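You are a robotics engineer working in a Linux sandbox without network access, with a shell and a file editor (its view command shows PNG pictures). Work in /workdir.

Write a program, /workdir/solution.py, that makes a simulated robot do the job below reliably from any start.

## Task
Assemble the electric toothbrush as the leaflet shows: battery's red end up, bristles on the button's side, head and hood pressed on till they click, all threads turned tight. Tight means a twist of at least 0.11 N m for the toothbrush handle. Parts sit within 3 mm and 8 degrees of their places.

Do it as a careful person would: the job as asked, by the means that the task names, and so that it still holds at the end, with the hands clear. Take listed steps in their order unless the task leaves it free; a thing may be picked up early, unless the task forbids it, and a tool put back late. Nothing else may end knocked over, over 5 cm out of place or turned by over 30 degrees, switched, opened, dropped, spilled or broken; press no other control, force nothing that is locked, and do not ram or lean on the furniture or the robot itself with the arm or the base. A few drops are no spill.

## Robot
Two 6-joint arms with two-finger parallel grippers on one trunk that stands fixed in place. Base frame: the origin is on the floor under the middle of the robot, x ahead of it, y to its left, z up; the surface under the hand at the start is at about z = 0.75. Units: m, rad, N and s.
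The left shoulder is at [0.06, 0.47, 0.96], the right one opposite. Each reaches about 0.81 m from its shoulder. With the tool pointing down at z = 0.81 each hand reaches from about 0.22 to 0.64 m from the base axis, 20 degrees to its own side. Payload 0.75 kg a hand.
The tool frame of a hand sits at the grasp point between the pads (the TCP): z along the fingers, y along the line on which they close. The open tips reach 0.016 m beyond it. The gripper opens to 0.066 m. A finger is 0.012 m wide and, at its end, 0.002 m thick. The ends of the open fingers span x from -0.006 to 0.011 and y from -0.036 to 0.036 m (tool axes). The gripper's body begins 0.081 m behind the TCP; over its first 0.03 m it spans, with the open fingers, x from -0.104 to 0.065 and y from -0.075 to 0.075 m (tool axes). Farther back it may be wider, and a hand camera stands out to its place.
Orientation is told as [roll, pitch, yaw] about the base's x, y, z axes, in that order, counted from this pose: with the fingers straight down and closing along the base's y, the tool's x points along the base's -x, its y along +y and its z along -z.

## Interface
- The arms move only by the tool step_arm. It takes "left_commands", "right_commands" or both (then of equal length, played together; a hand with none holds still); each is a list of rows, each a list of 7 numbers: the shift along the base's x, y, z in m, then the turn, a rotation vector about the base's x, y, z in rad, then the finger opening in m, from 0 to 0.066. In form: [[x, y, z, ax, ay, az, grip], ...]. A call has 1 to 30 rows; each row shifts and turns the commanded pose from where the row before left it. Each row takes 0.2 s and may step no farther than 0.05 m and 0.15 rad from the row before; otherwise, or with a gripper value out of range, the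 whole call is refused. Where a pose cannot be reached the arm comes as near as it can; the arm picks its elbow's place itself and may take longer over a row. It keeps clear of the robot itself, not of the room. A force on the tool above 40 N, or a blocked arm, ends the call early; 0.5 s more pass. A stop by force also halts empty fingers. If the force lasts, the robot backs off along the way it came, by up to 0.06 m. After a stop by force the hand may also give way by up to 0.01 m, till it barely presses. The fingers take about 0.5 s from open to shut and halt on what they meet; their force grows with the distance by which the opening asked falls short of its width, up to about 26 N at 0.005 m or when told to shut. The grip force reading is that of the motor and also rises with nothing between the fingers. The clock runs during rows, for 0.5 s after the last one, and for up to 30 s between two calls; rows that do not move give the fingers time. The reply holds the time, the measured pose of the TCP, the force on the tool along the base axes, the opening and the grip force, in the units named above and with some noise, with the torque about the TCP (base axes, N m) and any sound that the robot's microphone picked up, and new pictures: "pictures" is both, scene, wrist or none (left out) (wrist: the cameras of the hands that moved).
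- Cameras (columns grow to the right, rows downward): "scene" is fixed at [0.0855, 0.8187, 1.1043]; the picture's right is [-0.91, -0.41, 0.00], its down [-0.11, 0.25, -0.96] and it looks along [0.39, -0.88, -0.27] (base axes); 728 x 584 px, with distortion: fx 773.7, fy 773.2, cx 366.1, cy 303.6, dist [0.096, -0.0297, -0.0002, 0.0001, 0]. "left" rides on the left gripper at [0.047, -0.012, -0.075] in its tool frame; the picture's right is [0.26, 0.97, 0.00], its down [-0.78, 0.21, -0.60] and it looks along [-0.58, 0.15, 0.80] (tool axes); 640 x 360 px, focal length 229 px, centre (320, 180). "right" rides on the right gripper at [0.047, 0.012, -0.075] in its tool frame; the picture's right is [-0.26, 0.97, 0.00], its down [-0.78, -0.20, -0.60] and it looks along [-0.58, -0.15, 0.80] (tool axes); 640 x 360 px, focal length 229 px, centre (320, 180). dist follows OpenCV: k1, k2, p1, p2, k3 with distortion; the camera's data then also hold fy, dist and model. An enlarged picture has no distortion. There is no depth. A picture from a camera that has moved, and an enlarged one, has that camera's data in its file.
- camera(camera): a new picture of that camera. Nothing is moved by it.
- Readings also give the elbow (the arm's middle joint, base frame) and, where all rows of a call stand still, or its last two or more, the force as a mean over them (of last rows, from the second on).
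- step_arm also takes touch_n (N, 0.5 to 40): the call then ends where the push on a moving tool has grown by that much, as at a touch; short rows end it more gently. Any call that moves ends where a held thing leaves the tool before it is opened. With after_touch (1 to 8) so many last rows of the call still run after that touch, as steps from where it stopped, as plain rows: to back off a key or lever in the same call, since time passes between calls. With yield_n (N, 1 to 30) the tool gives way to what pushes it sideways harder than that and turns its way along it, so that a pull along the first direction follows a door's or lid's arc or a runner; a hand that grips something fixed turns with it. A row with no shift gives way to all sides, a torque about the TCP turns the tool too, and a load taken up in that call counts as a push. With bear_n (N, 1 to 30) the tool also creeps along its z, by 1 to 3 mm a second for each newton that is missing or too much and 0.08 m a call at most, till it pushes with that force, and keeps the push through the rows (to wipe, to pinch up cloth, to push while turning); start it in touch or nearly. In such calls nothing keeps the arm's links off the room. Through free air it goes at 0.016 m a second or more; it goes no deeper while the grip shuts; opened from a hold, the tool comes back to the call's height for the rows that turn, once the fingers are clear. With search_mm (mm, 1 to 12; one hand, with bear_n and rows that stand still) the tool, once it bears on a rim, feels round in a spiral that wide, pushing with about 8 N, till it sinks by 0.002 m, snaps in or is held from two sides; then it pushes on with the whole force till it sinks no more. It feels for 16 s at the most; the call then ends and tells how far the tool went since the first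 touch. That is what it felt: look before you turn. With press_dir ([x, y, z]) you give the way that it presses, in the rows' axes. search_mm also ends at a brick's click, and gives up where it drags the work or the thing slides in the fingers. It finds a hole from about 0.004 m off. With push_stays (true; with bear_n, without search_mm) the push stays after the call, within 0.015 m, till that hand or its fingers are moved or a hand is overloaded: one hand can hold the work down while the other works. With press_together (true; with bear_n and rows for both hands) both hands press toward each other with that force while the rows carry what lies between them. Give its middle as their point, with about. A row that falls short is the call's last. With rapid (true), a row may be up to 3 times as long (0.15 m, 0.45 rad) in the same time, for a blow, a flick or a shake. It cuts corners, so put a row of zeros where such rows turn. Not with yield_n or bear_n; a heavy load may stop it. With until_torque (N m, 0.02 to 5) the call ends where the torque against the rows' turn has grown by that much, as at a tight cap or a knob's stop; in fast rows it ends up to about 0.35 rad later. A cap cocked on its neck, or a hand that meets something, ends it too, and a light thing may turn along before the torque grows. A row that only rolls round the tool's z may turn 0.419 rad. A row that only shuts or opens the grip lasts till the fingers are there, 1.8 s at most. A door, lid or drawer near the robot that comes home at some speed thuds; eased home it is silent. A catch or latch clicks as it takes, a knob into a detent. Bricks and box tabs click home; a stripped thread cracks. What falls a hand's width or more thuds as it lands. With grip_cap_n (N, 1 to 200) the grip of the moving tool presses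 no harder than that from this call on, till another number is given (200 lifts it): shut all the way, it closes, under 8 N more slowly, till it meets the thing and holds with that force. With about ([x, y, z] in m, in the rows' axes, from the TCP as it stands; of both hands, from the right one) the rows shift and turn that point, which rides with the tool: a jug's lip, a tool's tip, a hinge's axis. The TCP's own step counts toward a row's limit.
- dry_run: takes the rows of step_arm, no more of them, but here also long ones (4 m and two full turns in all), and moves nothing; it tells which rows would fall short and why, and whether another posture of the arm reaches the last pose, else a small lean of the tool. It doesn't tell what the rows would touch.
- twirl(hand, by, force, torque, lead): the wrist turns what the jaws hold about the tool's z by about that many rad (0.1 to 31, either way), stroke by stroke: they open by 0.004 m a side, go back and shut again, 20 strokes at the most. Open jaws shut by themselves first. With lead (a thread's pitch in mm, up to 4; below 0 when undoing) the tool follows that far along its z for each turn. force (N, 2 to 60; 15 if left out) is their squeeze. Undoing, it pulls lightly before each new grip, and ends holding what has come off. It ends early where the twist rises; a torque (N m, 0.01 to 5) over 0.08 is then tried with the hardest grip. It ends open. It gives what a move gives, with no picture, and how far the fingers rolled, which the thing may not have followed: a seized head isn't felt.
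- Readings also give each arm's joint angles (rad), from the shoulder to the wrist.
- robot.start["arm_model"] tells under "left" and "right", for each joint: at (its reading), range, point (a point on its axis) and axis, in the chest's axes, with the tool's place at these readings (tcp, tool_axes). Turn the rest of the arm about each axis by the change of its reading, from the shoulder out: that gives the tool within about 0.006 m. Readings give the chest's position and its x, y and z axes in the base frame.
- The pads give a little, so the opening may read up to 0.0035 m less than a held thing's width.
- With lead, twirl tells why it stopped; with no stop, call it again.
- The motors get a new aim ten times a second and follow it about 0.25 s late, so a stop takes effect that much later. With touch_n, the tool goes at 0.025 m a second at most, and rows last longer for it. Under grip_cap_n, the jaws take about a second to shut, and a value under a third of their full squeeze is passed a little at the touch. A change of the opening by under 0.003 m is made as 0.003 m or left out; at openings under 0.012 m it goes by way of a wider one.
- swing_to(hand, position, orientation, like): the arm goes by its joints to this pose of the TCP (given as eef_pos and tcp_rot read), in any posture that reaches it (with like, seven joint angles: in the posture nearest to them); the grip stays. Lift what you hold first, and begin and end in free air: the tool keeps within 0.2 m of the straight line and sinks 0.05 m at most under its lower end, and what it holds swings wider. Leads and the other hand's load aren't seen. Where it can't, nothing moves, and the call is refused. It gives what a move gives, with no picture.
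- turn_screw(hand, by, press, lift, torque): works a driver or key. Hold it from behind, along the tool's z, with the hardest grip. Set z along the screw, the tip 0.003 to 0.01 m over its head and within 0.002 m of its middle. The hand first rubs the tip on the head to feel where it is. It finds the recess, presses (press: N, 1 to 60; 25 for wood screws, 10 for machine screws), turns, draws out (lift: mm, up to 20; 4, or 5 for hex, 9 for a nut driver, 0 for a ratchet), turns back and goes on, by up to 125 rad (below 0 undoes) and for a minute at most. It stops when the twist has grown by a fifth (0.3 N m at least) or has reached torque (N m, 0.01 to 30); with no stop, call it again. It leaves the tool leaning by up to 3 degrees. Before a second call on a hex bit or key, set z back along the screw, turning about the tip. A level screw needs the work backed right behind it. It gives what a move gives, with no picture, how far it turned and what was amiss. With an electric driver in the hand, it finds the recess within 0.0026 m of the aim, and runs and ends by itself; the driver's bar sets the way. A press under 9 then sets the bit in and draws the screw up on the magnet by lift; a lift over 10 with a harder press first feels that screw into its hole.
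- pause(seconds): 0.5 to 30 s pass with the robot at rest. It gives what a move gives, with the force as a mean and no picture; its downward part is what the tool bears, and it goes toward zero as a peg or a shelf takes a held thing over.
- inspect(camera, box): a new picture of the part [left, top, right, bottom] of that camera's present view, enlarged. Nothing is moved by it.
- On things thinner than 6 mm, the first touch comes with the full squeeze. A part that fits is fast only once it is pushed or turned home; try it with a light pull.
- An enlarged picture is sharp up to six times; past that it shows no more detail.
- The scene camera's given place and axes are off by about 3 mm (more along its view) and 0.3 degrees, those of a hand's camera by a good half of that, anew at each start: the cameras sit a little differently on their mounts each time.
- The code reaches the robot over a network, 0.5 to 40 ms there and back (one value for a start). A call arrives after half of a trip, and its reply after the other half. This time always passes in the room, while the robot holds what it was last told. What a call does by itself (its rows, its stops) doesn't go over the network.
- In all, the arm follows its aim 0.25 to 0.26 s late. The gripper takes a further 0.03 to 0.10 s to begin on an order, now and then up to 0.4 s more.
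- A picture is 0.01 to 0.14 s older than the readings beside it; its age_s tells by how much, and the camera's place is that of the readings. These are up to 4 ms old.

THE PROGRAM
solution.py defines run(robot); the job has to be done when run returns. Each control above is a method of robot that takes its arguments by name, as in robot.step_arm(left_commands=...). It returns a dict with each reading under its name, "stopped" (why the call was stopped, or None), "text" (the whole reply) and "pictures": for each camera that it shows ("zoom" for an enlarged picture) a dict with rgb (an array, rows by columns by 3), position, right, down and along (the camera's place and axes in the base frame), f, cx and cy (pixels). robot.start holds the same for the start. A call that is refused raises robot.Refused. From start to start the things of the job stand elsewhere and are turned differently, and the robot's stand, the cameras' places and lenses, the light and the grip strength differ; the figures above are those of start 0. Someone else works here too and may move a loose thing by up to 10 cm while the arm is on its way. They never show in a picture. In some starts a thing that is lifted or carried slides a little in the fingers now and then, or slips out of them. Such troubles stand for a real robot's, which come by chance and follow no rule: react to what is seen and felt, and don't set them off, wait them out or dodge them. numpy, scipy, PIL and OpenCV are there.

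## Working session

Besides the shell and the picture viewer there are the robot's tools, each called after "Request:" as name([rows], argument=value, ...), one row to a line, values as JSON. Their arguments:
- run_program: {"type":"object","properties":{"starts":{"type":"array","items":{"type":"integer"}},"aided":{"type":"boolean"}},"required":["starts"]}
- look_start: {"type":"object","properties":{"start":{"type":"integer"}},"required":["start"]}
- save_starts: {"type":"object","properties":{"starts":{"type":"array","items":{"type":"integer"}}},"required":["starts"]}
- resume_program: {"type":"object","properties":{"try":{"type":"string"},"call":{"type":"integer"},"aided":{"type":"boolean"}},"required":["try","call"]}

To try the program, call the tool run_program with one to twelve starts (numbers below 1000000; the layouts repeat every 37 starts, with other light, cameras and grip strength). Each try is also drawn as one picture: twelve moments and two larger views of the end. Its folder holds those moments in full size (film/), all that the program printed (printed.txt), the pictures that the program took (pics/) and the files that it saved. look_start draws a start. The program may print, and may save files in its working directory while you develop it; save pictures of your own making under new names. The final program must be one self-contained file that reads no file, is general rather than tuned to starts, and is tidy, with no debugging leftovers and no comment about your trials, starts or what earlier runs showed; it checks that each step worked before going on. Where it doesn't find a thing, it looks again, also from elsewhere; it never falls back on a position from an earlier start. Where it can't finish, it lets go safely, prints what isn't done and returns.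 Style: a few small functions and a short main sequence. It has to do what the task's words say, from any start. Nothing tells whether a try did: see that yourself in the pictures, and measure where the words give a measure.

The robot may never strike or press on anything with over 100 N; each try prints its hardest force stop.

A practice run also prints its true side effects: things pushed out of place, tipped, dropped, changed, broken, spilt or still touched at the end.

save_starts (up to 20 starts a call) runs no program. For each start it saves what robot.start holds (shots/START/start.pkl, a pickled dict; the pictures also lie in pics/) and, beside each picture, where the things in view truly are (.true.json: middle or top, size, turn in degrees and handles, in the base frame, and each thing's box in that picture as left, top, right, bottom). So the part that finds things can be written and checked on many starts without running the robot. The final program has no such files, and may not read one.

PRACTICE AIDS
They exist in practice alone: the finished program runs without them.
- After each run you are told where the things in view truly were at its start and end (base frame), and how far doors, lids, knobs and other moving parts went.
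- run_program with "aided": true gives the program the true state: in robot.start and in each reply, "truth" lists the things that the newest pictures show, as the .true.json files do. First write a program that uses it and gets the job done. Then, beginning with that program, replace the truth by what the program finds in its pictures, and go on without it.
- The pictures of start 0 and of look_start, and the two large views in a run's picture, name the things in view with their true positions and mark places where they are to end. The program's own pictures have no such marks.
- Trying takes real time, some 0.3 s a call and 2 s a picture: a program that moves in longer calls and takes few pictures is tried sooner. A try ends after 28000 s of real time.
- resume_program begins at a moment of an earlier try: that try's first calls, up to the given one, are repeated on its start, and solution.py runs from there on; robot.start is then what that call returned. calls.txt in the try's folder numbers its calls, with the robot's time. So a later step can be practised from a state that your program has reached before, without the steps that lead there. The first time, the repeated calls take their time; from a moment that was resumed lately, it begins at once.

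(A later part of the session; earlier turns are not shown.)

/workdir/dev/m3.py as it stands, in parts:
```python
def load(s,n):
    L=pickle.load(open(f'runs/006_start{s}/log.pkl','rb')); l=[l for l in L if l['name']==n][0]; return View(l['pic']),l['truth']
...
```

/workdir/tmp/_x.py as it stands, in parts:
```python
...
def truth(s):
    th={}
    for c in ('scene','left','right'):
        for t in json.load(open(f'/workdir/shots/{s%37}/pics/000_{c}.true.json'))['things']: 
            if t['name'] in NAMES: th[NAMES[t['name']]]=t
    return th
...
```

```bash
cd /workdir && ls runs/046_start78 | head -40; cat runs/046_start78/log.txt | cut -c1-260 | head -60; cat runs/046_start78/calls.txt | cut -c1-250 | head -60
```

```text
calls.txt
film
film.png
keep_m100.pkl
keep_m124.pkl
keep_m27.pkl
keep_m50.pkl
keep_m77.pkl
log.txt
pics
printed.txt
solution.py
- landmark leaflet 0.34 at=[645.4,153.6,749.8]
- landmark boards [0.36, 0.27] at=[[462.5,308.9,749.8],[505.8,-51.3,749.9]]
- landmark foot 0.4 at=[490.9,160.7,750.1]
   !24 swing_to {'stopped': 'stopped (right hand): the force on the tool passed its limit at 40 N (the readings are from after the stop); the commanded pose is now the measured one', 'stopped (right hand)': 'the force on the tool passed its limit at 40 N (the 
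   !25 swing_to {'stopped': 'stopped (right hand): the arm was blocked (hand on something outside); the commanded pose is now the measured one', 'stopped (right hand)': 'the arm was blocked (hand on something outside); the commanded pose is now the measured on
   !26 swing_to {'stopped': 'stopped (right hand): the force on the tool passed its limit at 40 N (the readings are from after the stop); the commanded pose is now the measured one', 'stopped (right hand)': 'the force on the tool passed its limit at 40 N (the 
   MISHAP @26 Mishap('the right arm found no place to look from') take_stock:1985 survey:1236 scan:1185 travel_to_any:985
   TRUTH mishap foot[500,147,768]y-79t0 battery[448,220,775]y-171t0 ring[489,-11,770]y-102t0 handle[444,366,771]y-78t92 head[476,-70,790]y-102t0 hood[590,-175,762]y-43t90
   [m27 @27 t=9 249MB]
   !47 swing_to {'stopped': 'stopped (right hand): the force on the tool passed its limit at 60 N (the readings are from after the stop); the commanded pose is now the measured one', 'stopped (right hand)': 'the force on the tool passed its limit at 60 N (the 
   !48 swing_to {'stopped': 'stopped (right hand): the arm was blocked (hand on something outside); the commanded pose is now the measured one', 'stopped (right hand)': 'the arm was blocked (hand on something outside); the commanded pose is now the measured on
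   !49 swing_to {'stopped': 'stopped (right hand): the force on the tool passed its limit at 40 N (the readings are from after the stop); the commanded pose is now the measured one', 'stopped (right hand)': 'the force on the tool passed its limit at 40 N (the 
   MISHAP @49 Mishap('the right arm found no place to look from') recover:2005 take_stock:1985 survey:1236 scan:1185 travel_to_any:985
   TRUTH mishap foot[500,147,768]y-79t0 battery[448,220,775]y-171t0 ring[489,-11,770]y-102t0 handle[444,366,771]y-78t92 head[476,-70,790]y-102t0 hood[590,-175,762]y-43t90
   [m50 @50 t=13 294MB]
   !74 swing_to {'stopped': 'stopped (right hand): the force on the tool passed its limit at 40 N (the readings are from after the stop); the commanded pose is now the measured one', 'stopped (right hand)': 'the force on the tool passed its limit at 40 N (the 
   !75 swing_to {'stopped': 'stopped (right hand): the arm was blocked (forearm on something outside); the commanded pose is now the measured one', 'hardest press of base, trunk or arm so far': '45 N', 'stopped (right hand)': 'the arm was blocked (forearm on s
   !76 swing_to {'stopped': 'stopped (right hand): the force on the tool passed its limit at 42 N (the readings are from after the stop); the commanded pose is now the measured one', 'hardest press of base, trunk or arm so far': '45 N', 'stopped (right hand)':
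   MISHAP @76 Mishap('the right arm found no place to look from') recover:2005 take_stock:1985 survey:1236 scan:1185 travel_to_any:985
   TRUTH mishap foot[500,147,768]y-79t0 battery[448,220,775]y-171t0 ring[489,-11,770]y-102t0 handle[444,366,771]y-78t92 head[476,-70,790]y-102t0 hood[590,-175,762]y-43t90
   [m77 @77 t=19 337MB]
   !78 step_arm {'hardest press of base, trunk or arm so far': '45 N'}
   !79 swing_to {'hardest press of base, trunk or arm so far': '45 N'}
   !80 swing_to {'hardest press of base, trunk or arm so far': '45 N'}
   !82 swing_to {'hardest press of base, trunk or arm so far': '45 N'}
   !83 swing_to {'hardest press of base, trunk or arm so far': '45 N'}
   !85 swing_to {'hardest press of base, trunk or arm so far': '45 N'}
   !86 swing_to {'hardest press of base, trunk or arm so far': '45 N'}
   !88 swing_to {'hardest press of base, trunk or arm so far': '45 N'}
   !89 swing_to {'hardest press of base, trunk or arm so far': '45 N'}
   !91 swing_to {'hardest press of base, trunk or arm so far': '45 N'}
   !92 swing_to {'hardest press of base, trunk or arm so far': '45 N'}
   !94 swing_to {'hardest press of base, trunk or arm so far': '45 N'}
   !95 swing_to {'hardest press of base, trunk or arm so far': '45 N'}
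   !96 step_arm {'hardest press of base, trunk or arm so far': '45 N'}
   !97 swing_to {'stopped': 'stopped (right hand): the arm was blocked; the commanded pose is now the measured one', 'hardest press of base, trunk or arm so far': '45 N', 'stopped (right hand)': 'the arm was blocked; the commanded pose is now the measured one'
   !98 swing_to {'stopped': 'stopped (right hand): the arm was blocked (forearm on something outside); the commanded pose is now the measured one', 'hardest press of base, trunk or arm so far': '95 N', 'stopped (right hand)': 'the arm was blocked (forearm on s
   !99 swing_to {'stopped': 'stopped (right hand): the arm was blocked (forearm on something outside); the commanded pose is now the measured one', 'hardest press of base, trunk or arm so far': '95 N', 'stopped (right hand)': 'the arm was blocked (forearm on s
   MISHAP @99 Mishap('the right arm found no place to look from') recover:2005 take_stock:1985 survey:1236 scan:1185 travel_to_any:985
   TRUTH mishap foot[500,147,768]y-79t0 battery[448,220,775]y-171t0 ring[489,-11,770]y-102t0 handle[444,366,771]y-78t92 head[476,-70,790]y-102t0 hood[590,-175,762]y-43t90
   [m100 @100 t=24 344MB]
   !101 step_arm {'hardest press of base, trunk or arm so far': '95 N'}
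   !102 swing_to {'hardest press of base, trunk or arm so far': '95 N'}
   !104 swing_to {'hardest press of base, trunk or arm so far': '95 N'}
   !105 swing_to {'hardest press of base, trunk or arm so far': '95 N'}
   !107 swing_to {'hardest press of base, trunk or arm so far': '95 N'}
   !108 swing_to {'hardest press of base, trunk or arm so far': '95 N'}
   !109 swing_to {'hardest press of base, trunk or arm so far': '95 N'}
   !111 swing_to {'hardest press of base, trunk or arm so far': '95 N'}
   !112 swing_to {'hardest press of base, trunk or arm so far': '95 N'}
   !114 swing_to {'hardest press of base, trunk or arm so far': '95 N'}
   !115 swing_to {'hardest press of base, trunk or arm so far': '95 N'}
   !116 swing_to {'hardest press of base, trunk or arm so far': '95 N'}
   !118 swing_to {'hardest press of base, trunk or arm so far': '95 N'}
   !119 swing_to {'hardest press of base, trunk or arm so far': '95 N'}
   !120 step_arm {'hardest press of base, trunk or arm so far': '95 N'}
   !121 swing_to {'stopped': 'stopped (right hand): the arm was blocked (hand on something outside); the commanded pose is now the measured one', 'hardest press of base, trunk or arm so far': '95 N', 'stopped (right hand)': 'the arm was blocked (hand on someth
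   !122 swing_to {'stopped': 'stopped (right hand): the arm was blocked (hand on something outside); the commanded pose is now the measured one', 'hardest press of base, trunk or arm so far': '95 N', 'stopped (right hand)': 'the arm was blocked (hand on someth
   !123 swing_to {'stopped': 'stopped (right hand): the arm was blocked; the commanded pose is now the measured one', 'hardest press of base, trunk or arm so far': '95 N', 'stopped (right hand)': 'the arm was blocked; the commanded pose is now the measured one
   MISHAP @123 Mishap('the right arm found no place to look from') recover:2005 take_stock:1985 survey:1236 scan:1185 travel_to_any:985
1 0.1 s camera
2 4.9 s step_arm
3 6.6 s swing_to
4 8.2 s swing_to
5 8.2 s inspect
6 8.4 s camera
7 11.3 s swing_to
8 13.4 s swing_to
9 13.4 s camera
10 16.0 s swing_to
11 17.9 s swing_to
12 19.8 s swing_to
13 19.8 s camera
14 22.0 s swing_to
15 23.4 s swing_to
16 24.9 s swing_to
17 24.9 s camera
18 26.9 s swing_to
19 28.2 s swing_to
20 29.5 s swing_to
21 29.5 s camera
22 32.8 s swing_to
23 33.5 s step_arm
24 35.0 s swing_to
25 36.2 s swing_to
26 37.4 s swing_to
27 37.4 s camera
28 38.2 s step_arm
29 40.5 s swing_to
30 40.6 s camera
31 43.7 s swing_to
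32 46.1 s swing_to
33 46.2 s camera
34 48.2 s swing_to
35 49.5 s swing_to
36 49.5 s camera
37 51.6 s swing_to
38 52.9 s swing_to
39 53.0 s camera
40 55.4 s swing_to
41 57.1 s swing_to
42 58.8 s swing_to
43 58.8 s camera
44 60.9 s swing_to
45 62.2 s swing_to
46 63.0 s step_arm
47 64.1 s swing_to
48 65.4 s swing_to
49 66.5 s swing_to
50 66.6 s camera
51 67.3 s step_arm
52 69.5 s swing_to
53 69.5 s camera
54 72.1 s swing_to
55 73.8 s swing_to
56 75.5 s swing_to
57 75.5 s camera
58 78.2 s swing_to
59 79.7 s swing_to
60 81.3 s swing_to
```

View /workdir/runs/046_start78/film.png

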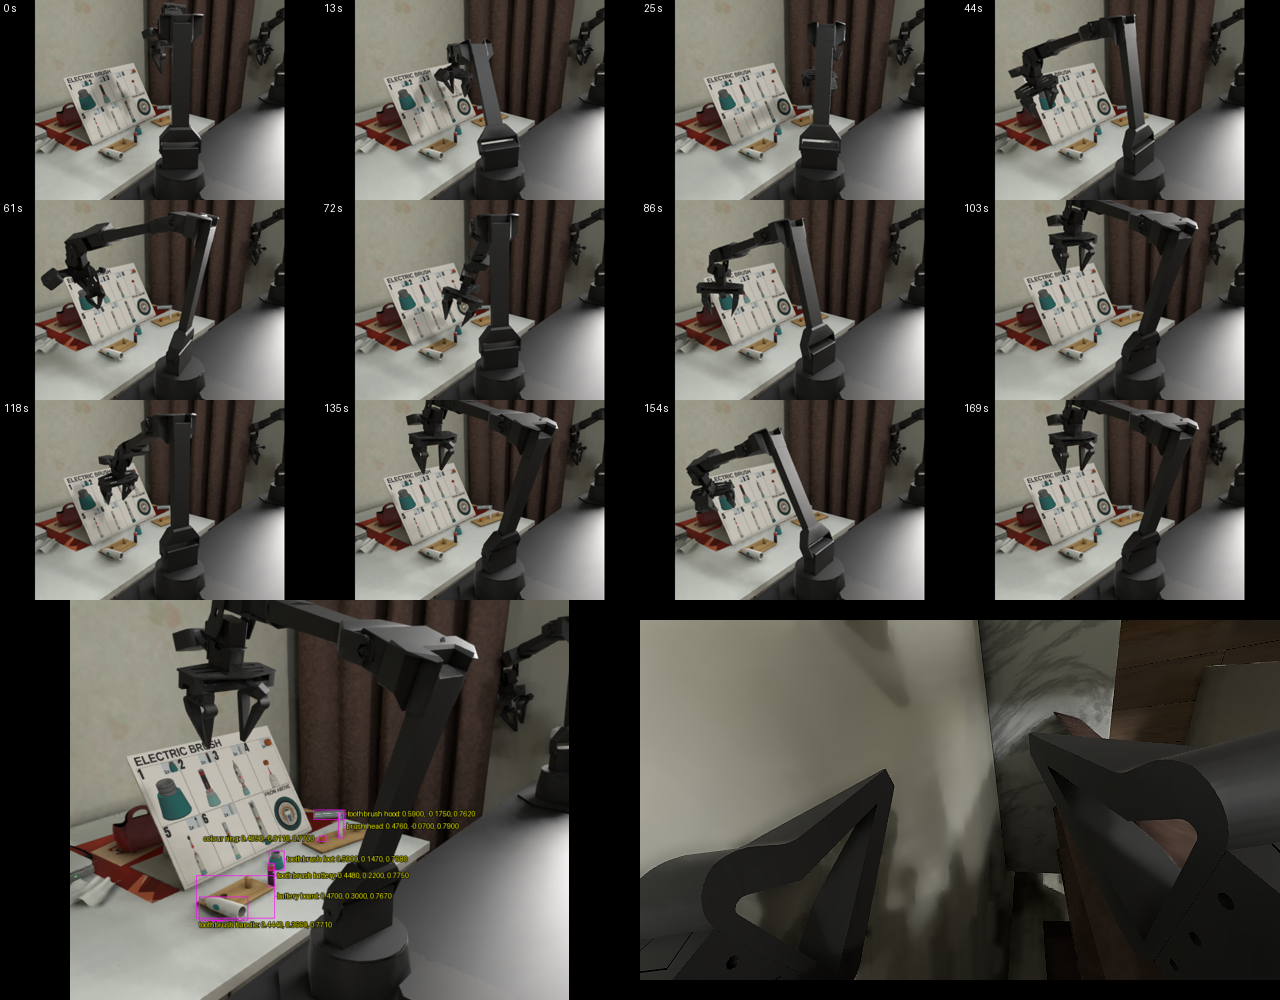

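```bash
cd /workdir && cat src/d_kin.py; cat dev/x.sh dev/p.sh; cat > dev/t14.py <<'EOF'
for f in sorted(glob.glob('runs/046_start78/keep_m*.pkl')):
    d=pickle.load(open(f,'rb')); a=d['arms'][1]; print(f,a['q'],a['reading'][:3,3],a['reading'][:3,2])
for s in range(37):
    r=pickle.load(open(f'shots/{s}/start.pkl','rb')); print(s,np.round(r['left_eef_pos'],2),np.round(r['right_eef_pos'],2),np.round(r['right_joint angles'],2), np.round(truth(s)['leaflet']['centre'],2))
EOF
bash dev/x.sh dev/t14.py; ls runs/046_start78/pics | head -50
```

```text
# --------------------------------------------------------------- kinematics

TOOL_DOWN = np.diag([-1.0, 1.0, -1.0])
WRIST_TO_TOOL = np.array([[0.0, 0, 1], [0, 1, 0], [-1, 0, 0]])
UPPER_ARM, FOREARM, HAND = np.hypot(0.0595, 0.3), 0.3, 0.1997
ELBOW_BEND = np.arctan2(0.0595, 0.3)
LOW = np.array([-3.05, -1.81, 0.035, -3.05, -1.83, -3.05])
HIGH = np.array([3.05, 1.22, 3.1, 3.05, 2.19, 3.05])


class Chain:
    """The joints of one arm; the left arm mirrors the right."""

    def __init__(self, shoulder, mirror):
        self.shoulder, self.mirror = np.array(shoulder), mirror

    def frames(self, q):
        """The joints' axes and points, and the tool's pose."""
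        q = np.asarray(q, float)
        waist = spin(Z, self.mirror * q[..., 0])
        lean = q[..., 1] + ELBOW_BEND
        elbow = self.shoulder + UPPER_ARM * (waist @ spin(Y, lean))[..., 2]
        forearm = waist @ spin(Y, q[..., 1] + q[..., 2] - np.pi / 2)
        wrist = elbow + FOREARM * forearm[..., 0]
        rolled = forearm @ spin(X, self.mirror * q[..., 3])
        hand = rolled @ spin(Y, q[..., 4]) @ spin(X, self.mirror * q[..., 5])
        axes = [self.mirror * waist[..., 2], waist[..., 1], waist[..., 1],
                self.mirror * forearm[..., 0], rolled[..., 1], self.mirror * hand[..., 0]]
        points = [self.shoulder + 0 * elbow, self.shoulder + 0 * elbow, elbow, wrist, wrist, wrist]
        return np.stack(axes, -2), np.stack(points, -2), pose(wrist + HAND * hand[..., 0], hand @ WRIST_TO_TOOL)

    def tool(self, q):
        return self.frames(q)[2]

    def jacobian(self, q):
        axes, points, T = self.frames(q)
        return np.swapaxes(np.concatenate([np.cross(axes, T[..., None, :3, 3] - points), axes], -1), -1, -2)

    def solve(self, T, bend, stretch=False):
        """Joint angles for tool poses, with the wrist bent to that sign; NaN where out of reach, unless stretched."""
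        d = spot(T, -HAND) - self.shoulder
        waist, far = bearing(d), np.clip(norm(d), 0.1, UPPER_ARM + FOREARM - MM)
        rise = np.arccos((UPPER_ARM ** 2 + far ** 2 - FOREARM ** 2) / (2 * UPPER_ARM * far))
        inner = np.arccos((UPPER_ARM ** 2 + FOREARM ** 2 - far ** 2) / (2 * UPPER_ARM * FOREARM))
        shoulder, elbow = angle(d, Z) - rise - ELBOW_BEND, np.pi - inner + ELBOW_BEND
        forearm = spin(Z, waist) @ spin(Y, shoulder + elbow - np.pi / 2)
        M = np.swapaxes(forearm, -1, -2) @ T[..., :3, :3] @ WRIST_TO_TOOL.T
        pitch = bend * np.arccos(np.clip(M[..., 0, 0], -1, 1))
        roll = np.arctan2(bend * M[..., 1, 0], -bend * M[..., 2, 0])
        twist = np.arctan2(bend * M[..., 0, 1], bend * M[..., 0, 2])
        q = np.stack([self.mirror * waist, shoulder, elbow, self.mirror * roll, pitch, self.mirror * twist], -1)
        return np.where((stretch | (far == norm(d)))[..., None], q, np.nan)
#!/bin/bash
# run a dev script on top of the library
cd /workdir; cat src/[a-y]_*.py dev/dbg.py "$1" > tmp/_x.py; shift; python3 tmp/_x.py "$@"
#!/bin/bash
cd /workdir; cat src/[a-y]_*.py dev/dbg.py "$1" > tmp/_x.py; shift; export OMP_NUM_THREADS=1 OPENBLAS_NUM_THREADS=1
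(python3 tmp/_x.py 0 "$@" > tmp/o0 2>&1 & python3 tmp/_x.py 1 "$@" > tmp/o1 2>&1; wait); cat tmp/o0 tmp/o1
runs/046_start78/keep_m100.pkl [-0.777  0.106  1.787 -0.225  1.253 -0.829] [ 0.299 -0.764  0.961] [-0.146 -0.153 -0.977]
runs/046_start78/keep_m124.pkl [-0.778  0.12   1.784 -0.265  1.225 -0.738] [ 0.299 -0.774  0.959] [-0.156 -0.192 -0.969]
runs/046_start78/keep_m27.pkl [-0.796  0.084  1.803 -0.07   1.265 -0.972] [ 0.308 -0.742  0.962] [-0.052 -0.041 -0.998]
runs/046_start78/keep_m50.pkl [-0.778  0.117  1.763 -0.122  1.326 -1.037] [ 0.305 -0.744  0.962] [-0.127 -0.038 -0.991]
runs/046_start78/keep_m77.pkl [-0.773  0.127  1.754 -0.117  1.321 -1.173] [ 0.31  -0.745  0.961] [-0.119 -0.042 -0.992]
0 [0.33 0.25 1.09] [ 0.34 -0.1   1.02] [0.92 0.37 0.   1.2  0.   1.59 0.92] [0.66 0.14 0.88]
1 [0.32 0.15 1.07] [ 0.36 -0.21  1.05] [0.71 0.14 0.   1.41 0.   1.6  0.71] [0.56 0.09 0.88]
2 [0.38 0.18 1.  ] [ 0.28 -0.07  1.05] [1.07 0.35 0.   1.14 0.   1.66 1.06] [0.66 0.12 0.88]
3 [0.37 0.2  1.03] [ 0.38 -0.16  0.97] [0.76 0.34 0.   1.42 0.   1.4  0.76] [0.61 0.08 0.88]
4 [0.37 0.19 1.01] [ 0.33 -0.13  1.05] [0.9  0.27 0.   1.25 0.   1.64 0.9 ] [0.66 0.14 0.88]
5 [0.35 0.02 0.96] [ 0.44 -0.28  1.03] [0.46 0.22 0.   1.39 0.   1.55 0.45] [0.55 0.   0.88]
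6 [0.27 0.1  1.07] [ 0.38 -0.17  0.99] [0.75 0.29 0.   1.42 0.   1.44 0.74] [0.55 0.02 0.88]
7 [0.38 0.28 1.03] [ 0.35 -0.07  0.97] [0.96 0.51 0.   1.16 0.   1.49 0.95] [0.62 0.14 0.88]
8 [0.33 0.12 1.  ] [ 0.32 -0.16  1.07] [ 0.88  0.16  0.    1.33 -0.    1.66  0.88] [0.55 0.05 0.88]
9 [0.36 0.21 1.03] [ 0.34 -0.11  1.01] [0.92 0.35 0.   1.26 0.   1.56 0.92] [0.51 0.12 0.88]
10 [0.34 0.08 0.97] [ 0.3  -0.19  1.09] [0.87 0.03 0.   1.43 0.   1.7  0.86] [ 0.63 -0.05  0.88]
11 [0.35 0.23 1.07] [ 0.35 -0.04  0.99] [0.98 0.61 0.   0.89 0.   1.65 0.97] [0.7  0.17 0.88]
12 [0.28 0.08 1.07] [ 0.37 -0.19  1.02] [0.74 0.23 0.   1.4  0.   1.53 0.73] [ 0.66 -0.01  0.88]
13 [0.34 0.08 0.97] [ 0.42 -0.25  1.01] [0.56 0.24 0.   1.43 0.   1.48 0.56] [ 0.55 -0.06  0.88]
14 [0.44 0.39 1.04] [ 0.35 -0.    0.97] [1.01 0.79 0.   0.66 0.   1.71 1.01] [0.56 0.19 0.88]
15 [0.33 0.12 1.  ] [ 0.36 -0.21  1.01] [0.71 0.14 0.   1.55 0.   1.47 0.71] [0.61 0.07 0.88]
16 [0.28 0.07 1.05] [ 0.37 -0.25  1.07] [ 0.61  0.07  0.    1.45 -0.    1.63  0.61] [ 0.66 -0.04  0.88]
17 [0.34 0.1  1.  ] [ 0.3  -0.18  1.09] [0.87 0.09 0.   1.35 0.   1.71 0.87] [ 0.52 -0.01  0.88]
18 [0.33 0.13 1.02] [ 0.31 -0.17  1.05] [0.88 0.13 0.   1.45 0.   1.58 0.87] [0.66 0.09 0.88]
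19 [0.31 0.17 1.09] [ 0.28 -0.08  1.06] [1.06 0.31 0.   1.14 0.   1.71 1.06] [0.56 0.14 0.88]
20 [0.28 0.07 1.07] [ 0.36 -0.22  1.07] [0.7  0.11 0.   1.4  0.   1.65 0.7 ] [0.66 0.04 0.88]
21 [0.33 0.12 0.99] [ 0.32 -0.14  1.02] [0.9  0.23 0.   1.39 0.   1.54 0.89] [0.55 0.02 0.88]
22 [0.35 0.23 1.04] [ 0.35 -0.04  0.96] [0.98 0.62 0.   0.96 0.   1.57 0.97] [0.65 0.19 0.88]
23 [0.35 0.07 1.  ] [ 0.35 -0.3   1.04] [ 0.52 -0.06  0.    1.71  0.    1.51  0.52] [ 0.55 -0.06  0.88]
24 [0.34 0.11 1.04] [ 0.36 -0.2   1.  ] [0.72 0.17 0.   1.57 0.   1.42 0.71] [0.56 0.02 0.88]
25 [0.35 0.23 1.05] [ 0.34 -0.1   1.03] [0.93 0.39 0.   1.13 0.   1.64 0.92] [0.62 0.14 0.88]
26 [0.28 0.07 1.07] [ 0.31 -0.17  1.1 ] [0.88 0.13 0.   1.28 0.   1.74 0.87] [0.61 0.08 0.88]
27 [0.35 0.07 0.99] [ 0.4  -0.22  0.99] [0.63 0.24 0.   1.49 0.   1.42 0.63] [ 0.66 -0.01  0.88]
28 [0.34 0.11 1.01] [ 0.32 -0.15  1.05] [0.89 0.21 0.   1.35 0.   1.6  0.89] [0.56 0.11 0.88]
29 [0.34 0.11 1.03] [ 0.3  -0.18  1.07] [0.87 0.08 0.   1.45 0.   1.63 0.87] [0.6  0.04 0.88]
30 [0.4  0.29 1.04] [ 0.35 -0.04  0.97] [0.98 0.62 0.   0.96 0.   1.58 0.98] [0.55 0.06 0.88]
31 [0.3  0.18 1.09] [ 0.34 -0.08  1.01] [0.94 0.46 0.   1.1  0.   1.61 0.94] [0.56 0.14 0.88]
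32 [0.38 0.24 1.04] [ 0.4  -0.13  0.97] [0.79 0.44 0.   1.26 0.   1.46 0.78] [0.56 0.09 0.88]
33 [0.34 0.25 1.04] [ 0.34 -0.07  0.97] [ 0.95  0.48  0.    1.19 -0.    1.48  0.94] [0.56 0.14 0.88]
34 [0.32 0.14 1.04] [ 0.28 -0.08  1.05] [1.06 0.33 0.   1.14 0.   1.69 1.06] [0.56 0.1  0.88]
35 [0.38 0.18 1.  ] [ 0.33 -0.11  1.01] [0.92 0.34 0.   1.27 0.   1.55 0.92] [0.52 0.09 0.88]
36 [0.33 0.35 1.06] [0.35 0.   0.96] [1.02 0.85 0.   0.55 0.   1.76 1.01] [0.56 0.16 0.88]
000_left.json
000_left.png
000_right.json
000_right.png
000_scene.json
000_scene.png
001_scene.json
001_scene.png
006_zoom.json
006_zoom.png
007_left.json
007_left.png
011_left.json
011_left.png
016_left.json
016_left.png
021_left.json
021_left.png
025_left.json
025_left.png
032_scene.json
032_scene.png
035_left.json
035_left.png
039_left.json
039_left.png
043_left.json
043_left.png
046_left.json
046_left.png
051_left.json
051_left.png
060_scene.json
060_scene.png
063_left.json
063_left.png
068_left.json
068_left.png
074_left.json
074_left.png
079_left.json
079_left.png
084_left.json
084_left.png
093_scene.json
093_scene.png
097_left.json
097_left.png
101_left.json
101_left.png
```

```bash
cd /workdir && cat runs/046_start78/pics/000_right.json; echo; cat runs/046_start78/pics/000_left.json; echo; cat runs/046_start78/printed.txt | head -30; ls runs/046_start78/film; grep -o '"position": \[[^]]*\]' runs/04[0-6]*/pics/000_right.json | cut -c1-120; python3 - <<'EOF'
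import cv2,numpy as np
a=cv2.imread('/workdir/runs/046_start78/pics/000_scene.png'); b=cv2.imread('/workdir/runs/046_start78/pics/000_right.png')
b=np.pad(b,((0,a.shape[0]-b.shape[0]),(0,0),(0,0)))
cv2.imwrite('/workdir/tmp/a.png',np.hstack([a,b]))
EOF
```

```text
{"position": [0.2248, -0.75, 1.0368], "right": [0.2614, 0.9652, 0.0038], "down": [0.7747, -0.2121, 0.5958], "along": [0.5759, -0.1528, -0.8032], "f": 229.3, "cx": 320.0, "cy": 180.0, "age_s": 0.11}
{"position": [0.2531, 0.1747, 1.1611], "right": [-0.2541, 0.9671, 0.0125], "down": [0.7811, 0.1976, 0.5923], "along": [0.5703, 0.1602, -0.8056], "f": 229.3, "cx": 320.0, "cy": 180.0, "age_s": 0.139}
0@0 Mishap: the right arm found no place to look from
Mishap: the right arm found no place to look from
Mishap: the right arm found no place to look from
Mishap: the right arm found no place to look from
EXC SystemError('enough') [('run', 2099), ('<lambda>', 2170), ('steps', 2165), ('persevere', 2023), ('TRACE', 2157)]
00_0s.png
01_13s.png
02_25s.png
03_44s.png
04_61s.png
05_72s.png
06_86s.png
07_103s.png
08_118s.png
09_135s.png
10_154s.png
11_169s.png
runs/040_start42/pics/000_right.json:"position": [0.3729, -0.3727, 1.0701]
runs/040_start49/pics/000_right.json:"position": [0.2698, -0.1414, 1.1147]
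runs/041_start37/pics/000_right.json:"position": [0.2924, -0.0829, 1.0751]
runs/041_start38/pics/000_right.json:"position": [0.2654, -0.1519, 1.1542]
runs/041_start45/pics/000_right.json:"position": [0.2741, -0.135, 1.1061]
runs/041_start47/pics/000_right.json:"position": [0.3163, -0.1925, 1.0934]
runs/041_start48/pics/000_right.json:"position": [0.3017, -0.0339, 1.0408]
runs/041_start49/pics/000_right.json:"position": [0.2698, -0.1414, 1.1147]
runs/042_start48/pics/000_right.json:"position": [0.3017, -0.0339, 1.0408]
runs/042_start49/pics/000_right.json:"position": [0.2698, -0.1414, 1.1147]
runs/042_start75/pics/000_right.json:"position": [0.2671, -0.1495, 1.1247]
runs/042_start82/pics/000_right.json:"position": [0.2733, -0.1344, 1.1046]
runs/046_start76/pics/000_right.json:"position": [0.2348, -0.052, 1.1383]
runs/046_start77/pics/000_right.json:"position": [0.2919, -0.0852, 1.1138]
runs/046_start78/pics/000_right.json:"position": [0.2248, -0.75, 1.0368]
runs/046_start80/pics/000_right.json:"position": [0.2704, -0.1413, 1.1331]
```

View /workdir/tmp/a.png

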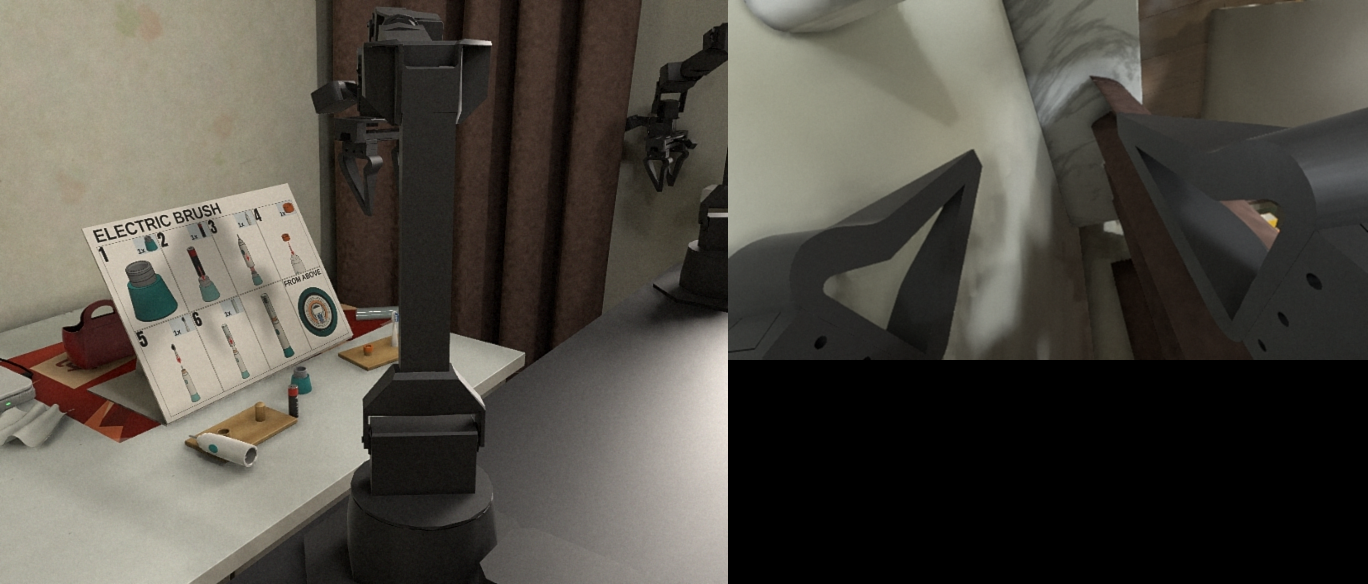

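Request:
save_starts(starts=[100,101,102,103,104,105,106,107,108,109,110,111,112,113,114,115,116,117,118,119])

```text
shots/100: start.pkl, pics/000_scene.true.json, pics/000_right.true.json, pics/000_left.true.json
shots/101: start.pkl, pics/000_scene.true.json, pics/000_right.true.json, pics/000_left.true.json
shots/102: start.pkl, pics/000_scene.true.json, pics/000_right.true.json, pics/000_left.true.json
shots/103: start.pkl, pics/000_scene.true.json, pics/000_right.true.json, pics/000_left.true.json
shots/104: start.pkl, pics/000_scene.true.json, pics/000_right.true.json, pics/000_left.true.json
shots/105: start.pkl, pics/000_scene.true.json, pics/000_right.true.json, pics/000_left.true.json
shots/106: start.pkl, pics/000_scene.true.json, pics/000_right.true.json, pics/000_left.true.json
shots/107: start.pkl, pics/000_scene.true.json, pics/000_right.true.json, pics/000_left.true.json
shots/108: start.pkl, pics/000_scene.true.json, pics/000_right.true.json, pics/000_left.true.json
shots/109: start.pkl, pics/000_scene.true.json, pics/000_right.true.json, pics/000_left.true.json
shots/110: start.pkl, pics/000_scene.true.json, pics/000_right.true.json, pics/000_left.true.json
shots/111: start.pkl, pics/000_scene.true.json, pics/000_right.true.json, pics/000_left.true.json
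shots/112: start.pkl, pics/000_scene.true.json, pics/000_right.true.json, pics/000_left.true.json
shots/113: start.pkl, pics/000_scene.true.json, pics/000_right.true.json, pics/000_left.true.json
shots/114: start.pkl, pics/000_scene.true.json, pics/000_right.true.json, pics/000_left.true.json
shots/115: start.pkl, pics/000_scene.true.json, pics/000_right.true.json, pics/000_left.true.json
shots/116: start.pkl, pics/000_scene.true.json, pics/000_right.true.json, pics/000_left.true.json
shots/117: start.pkl, pics/000_scene.true.json, pics/000_right.true.json, pics/000_left.true.json
shots/118: start.pkl, pics/000_scene.true.json, pics/000_right.true.json, pics/000_left.true.json
shots/119: start.pkl, pics/000_scene.true.json, pics/000_right.true.json, pics/000_left.true.json
```

Request:
save_starts(starts=[120,121,122,123,124,125,126,127,128,129,130,131,132,133,134,135,136,152,189,226])

```text
shots/120: start.pkl, pics/000_scene.true.json, pics/000_right.true.json, pics/000_left.true.json
shots/121: start.pkl, pics/000_scene.true.json, pics/000_right.true.json, pics/000_left.true.json
shots/122: start.pkl, pics/000_scene.true.json, pics/000_right.true.json, pics/000_left.true.json
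shots/123: start.pkl, pics/000_scene.true.json, pics/000_right.true.json, pics/000_left.true.json
shots/124: start.pkl, pics/000_scene.true.json, pics/000_right.true.json, pics/000_left.true.json
shots/125: start.pkl, pics/000_scene.true.json, pics/000_right.true.json, pics/000_left.true.json
shots/126: start.pkl, pics/000_scene.true.json, pics/000_right.true.json, pics/000_left.true.json
shots/127: start.pkl, pics/000_scene.true.json, pics/000_right.true.json, pics/000_left.true.json
shots/128: start.pkl, pics/000_scene.true.json, pics/000_right.true.json, pics/000_left.true.json
shots/129: start.pkl, pics/000_scene.true.json, pics/000_right.true.json, pics/000_left.true.json
shots/130: start.pkl, pics/000_scene.true.json, pics/000_right.true.json, pics/000_left.true.json
shots/131: start.pkl, pics/000_scene.true.json, pics/000_right.true.json, pics/000_left.true.json
shots/132: start.pkl, pics/000_scene.true.json, pics/000_right.true.json, pics/000_left.true.json
shots/133: start.pkl, pics/000_scene.true.json, pics/000_right.true.json, pics/000_left.true.json
shots/134: start.pkl, pics/000_scene.true.json, pics/000_right.true.json, pics/000_left.true.json
shots/135: start.pkl, pics/000_scene.true.json, pics/000_right.true.json, pics/000_left.true.json
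shots/136: start.pkl, pics/000_scene.true.json, pics/000_right.true.json, pics/000_left.true.json
shots/152: start.pkl, pics/000_scene.true.json, pics/000_right.true.json, pics/000_left.true.json
shots/189: start.pkl, pics/000_scene.true.json, pics/000_right.true.json, pics/000_left.true.json
shots/226: start.pkl, pics/000_scene.true.json, pics/000_right.true.json, pics/000_left.true.json
```

```bash
cd /workdir && cat > dev/t14.py <<'EOF'
for s in sorted([*range(100,137),152,189,226],key=lambda s:s%37):
    r=pickle.load(open(f'shots/{s}/start.pkl','rb')); r0=pickle.load(open(f'shots/{s%37}/start.pkl','rb'))
    f=lambda v:str(np.round(v,2).tolist()).replace(' ','')
    print(s%37,s,f(r['left_eef_pos']),f(r['right_eef_pos']),f(r0['right_eef_pos']),f(r['right_tcp_rot']),f(r['pictures']['scene']['position']),f(r0['pictures']['scene']['position']),f(r['chest position']))
EOF
bash dev/x.sh dev/t14.py; python3 - <<'EOF'
import cv2,numpy as np
ims=[cv2.resize(cv2.imread(f'/workdir/shots/{s}/pics/000_scene.png'),(480,385),interpolation=cv2.INTER_AREA) for s in (4,115,152,189,226,116)]
cv2.imwrite('/workdir/tmp/a.png',np.vstack([np.hstack(ims[:3]),np.hstack(ims[3:])]))
EOF
```

```text
0 111 [0.35,0.22,1.04] [0.35,-0.06,0.97] [0.34,-0.1,1.02] [-0.01,0.01,0.0] [-0.13,-0.35,1.14] [0.09,0.82,1.1] [0.0,-0.0,0.96]
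1 112 [0.4,0.12,0.97] [0.31,-0.17,1.06] [0.36,-0.21,1.05] [-0.01,0.01,0.0] [-0.26,-0.42,1.2] [-0.14,-0.53,1.25] [-0.0,0.0,0.96]
2 113 [0.32,0.15,1.01] [0.33,-0.12,1.01] [0.28,-0.07,1.05] [-0.01,0.01,0.0] [0.25,0.8,1.13] [0.21,0.8,1.09] [0.0,-0.0,0.96]
3 114 [0.36,0.22,1.0] [0.28,-0.08,1.06] [0.38,-0.16,0.97] [-0.01,0.01,0.0] [0.16,-0.67,1.13] [0.09,0.76,1.06] [0.0,-0.0,0.96]
4 115 [0.32,0.15,1.03] [0.35,-0.07,1.03] [0.33,-0.13,1.05] [-0.01,0.01,0.0] [0.09,0.79,1.27] [0.06,-0.61,1.26] [-0.0,0.0,0.96]
4 152 [0.3,0.19,1.1] [0.27,-0.76,1.04] [0.33,-0.13,1.05] [0.0,0.01,0.0] [-0.0,0.73,1.22] [0.06,-0.61,1.26] [0.0,0.0,0.96]
4 189 [0.36,0.21,1.03] [0.34,-0.09,1.02] [0.33,-0.13,1.05] [-0.01,0.01,0.0] [0.02,0.79,1.18] [0.06,-0.61,1.26] [0.0,-0.0,0.96]
4 226 [0.4,0.27,1.05] [0.33,-0.11,1.03] [0.33,-0.13,1.05] [-0.01,0.01,0.0] [0.09,0.85,1.1] [0.06,-0.61,1.26] [0.0,0.0,0.96]
5 116 [0.34,0.08,1.04] [0.3,-0.19,1.09] [0.44,-0.28,1.03] [-0.01,0.01,0.0] [-0.23,0.4,1.22] [0.1,-0.8,1.05] [-0.0,0.0,0.96]
6 117 [0.33,0.13,1.02] [0.33,-0.11,1.01] [0.38,-0.17,0.99] [-0.01,0.01,0.0] [0.08,0.71,1.23] [-0.2,-0.49,1.2] [0.0,-0.0,0.96]
7 118 [0.4,0.29,1.02] [0.28,-0.08,1.07] [0.35,-0.07,0.97] [-0.01,0.01,0.0] [0.09,0.79,1.14] [0.13,0.81,1.09] [0.0,0.0,0.96]
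8 119 [0.32,0.14,0.99] [0.31,-0.16,1.07] [0.32,-0.16,1.07] [-0.01,0.01,0.0] [0.13,-0.66,1.15] [-0.15,-0.51,1.2] [-0.0,-0.0,0.96]
9 120 [0.41,0.25,1.0] [0.34,-0.1,1.04] [0.34,-0.11,1.01] [-0.01,0.01,0.0] [-0.26,-0.38,1.23] [-0.26,-0.41,1.2] [0.0,-0.0,0.96]
10 121 [0.34,0.08,0.97] [0.35,-0.22,1.01] [0.3,-0.19,1.09] [-0.01,0.01,0.0] [0.17,-0.74,1.13] [0.18,-0.74,1.15] [-0.0,0.0,0.96]
11 122 [0.44,0.4,1.01] [0.35,-0.05,1.03] [0.35,-0.04,0.99] [-0.01,0.01,0.0] [-0.05,0.67,1.25] [0.12,0.83,1.07] [0.0,0.0,0.96]
12 123 [0.35,0.07,0.97] [0.31,-0.17,1.06] [0.37,-0.19,1.02] [-0.01,0.01,0.0] [0.21,0.65,1.19] [0.22,-0.71,1.06] [-0.0,-0.0,0.96]
13 124 [0.34,0.1,1.02] [0.32,-0.15,1.01] [0.42,-0.25,1.01] [-0.01,0.01,0.0] [-0.24,-0.54,1.14] [-0.17,-0.55,1.25] [-0.0,0.0,0.96]
14 125 [0.39,0.39,1.04] [0.35,-0.06,0.97] [0.35,-0.0,0.97] [-0.01,0.01,0.0] [-0.12,-0.48,1.18] [-0.08,-0.5,1.2] [-0.0,-0.0,0.96]
15 126 [0.32,0.16,1.05] [0.33,-0.12,1.04] [0.36,-0.21,1.01] [-0.01,0.01,0.0] [0.09,0.68,1.18] [0.15,-0.12,1.65] [-0.0,0.0,0.96]
16 127 [0.28,0.06,1.05] [0.34,-0.25,1.09] [0.37,-0.25,1.07] [-0.01,0.01,0.0] [0.23,-0.67,1.23] [0.21,-0.71,1.12] [0.0,-0.0,0.96]
17 128 [0.35,0.06,1.0] [0.36,-0.22,1.04] [0.3,-0.18,1.09] [-0.01,0.01,0.0] [-0.24,-0.63,1.09] [0.04,-0.78,1.07] [-0.0,-0.0,0.96]
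18 129 [0.27,0.11,1.06] [0.31,-0.16,1.09] [0.31,-0.17,1.05] [-0.01,0.01,0.0] [0.13,-0.6,1.21] [0.08,0.66,1.24] [0.0,0.0,0.96]
19 130 [0.37,0.2,1.0] [0.33,-0.12,1.02] [0.28,-0.08,1.06] [-0.01,0.01,0.0] [-0.36,-0.68,1.37] [-0.37,-0.72,1.19] [-0.0,-0.0,0.96]
20 131 [0.28,0.09,1.06] [0.36,-0.21,1.05] [0.36,-0.22,1.07] [-0.01,0.01,0.0] [0.14,0.69,1.14] [-0.15,-0.52,1.16] [0.0,0.0,0.96]
21 132 [0.39,0.14,0.97] [0.3,-0.18,1.08] [0.32,-0.14,1.02] [-0.01,0.01,0.0] [-0.24,-0.45,1.13] [-0.16,-0.5,1.18] [-0.0,-0.0,0.96]
22 133 [0.37,0.32,1.08] [0.29,-0.03,1.05] [0.35,-0.04,0.96] [-0.02,0.01,0.0] [0.17,0.9,1.12] [0.17,0.88,1.2] [-0.0,-0.0,0.96]
23 134 [0.35,0.05,1.02] [0.36,-0.22,1.07] [0.35,-0.3,1.04] [-0.01,0.01,0.0] [-0.13,0.49,1.41] [-0.27,0.54,1.07] [-0.0,0.0,0.96]
24 135 [0.34,0.09,1.02] [0.31,-0.18,1.09] [0.36,-0.2,1.0] [-0.01,0.01,0.0] [0.09,0.72,1.21] [0.11,0.73,1.18] [0.0,0.0,0.96]
25 136 [0.43,0.29,1.02] [0.28,-0.06,1.05] [0.34,-0.1,1.03] [-0.02,0.01,0.0] [0.01,0.7,1.24] [0.07,0.75,1.2] [0.0,0.0,0.96]
26 100 [0.28,0.07,1.05] [0.38,-0.24,1.01] [0.31,-0.17,1.1] [-0.01,0.01,0.0] [0.15,-0.7,1.19] [-0.18,-0.51,1.18] [-0.0,0.0,0.96]
27 101 [0.35,0.07,0.97] [0.31,-0.16,1.05] [0.4,-0.22,0.99] [-0.01,0.01,0.0] [0.05,-0.64,1.22] [0.19,0.64,1.14] [0.0,-0.0,0.96]
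28 102 [0.34,0.11,1.01] [0.27,-0.09,1.06] [0.32,-0.15,1.05] [-0.01,0.01,0.0] [-0.19,-0.56,1.07] [-0.09,-0.56,1.25] [-0.0,-0.0,0.96]
29 103 [0.34,0.08,0.99] [0.32,-0.15,1.03] [0.3,-0.18,1.07] [-0.01,0.01,0.0] [-0.13,-0.55,1.2] [0.16,-0.72,1.13] [-0.0,-0.0,0.96]
30 104 [0.37,0.35,1.08] [0.35,-0.05,1.0] [0.35,-0.04,0.97] [-0.01,0.01,0.0] [-0.12,-0.45,1.23] [-0.16,-0.44,1.2] [-0.0,0.0,0.96]
31 105 [0.3,0.19,1.09] [0.28,-0.08,1.05] [0.34,-0.08,1.01] [-0.01,0.01,0.0] [0.05,0.8,1.17] [-0.25,-0.47,1.06] [0.0,0.0,0.96]
32 106 [0.37,0.19,1.0] [0.34,-0.09,0.97] [0.4,-0.13,0.97] [-0.01,0.01,0.0] [0.02,0.18,1.62] [0.08,0.77,1.06] [-0.0,-0.0,0.96]
33 107 [0.36,0.22,1.04] [0.34,-0.09,0.97] [0.34,-0.07,0.97] [-0.01,0.01,0.0] [-0.3,-0.74,1.27] [-0.21,-0.39,1.13] [-0.0,0.0,0.96]
34 108 [0.42,0.25,0.99] [0.34,-0.11,1.04] [0.28,-0.08,1.05] [-0.01,0.01,0.0] [-0.25,-0.4,1.09] [-0.18,-0.46,1.09] [0.0,0.0,0.96]
35 109 [0.41,0.24,1.02] [0.33,-0.13,0.99] [0.33,-0.11,1.01] [-0.01,0.01,0.0] [-0.31,0.56,1.07] [-0.24,-0.53,1.18] [0.0,0.0,0.96]
36 110 [0.42,0.38,1.08] [0.35,0.01,0.96] [0.35,0.0,0.96] [-0.02,0.01,0.0] [-0.18,-0.39,1.05] [-0.09,-0.46,1.06] [0.0,0.0,0.96]
```

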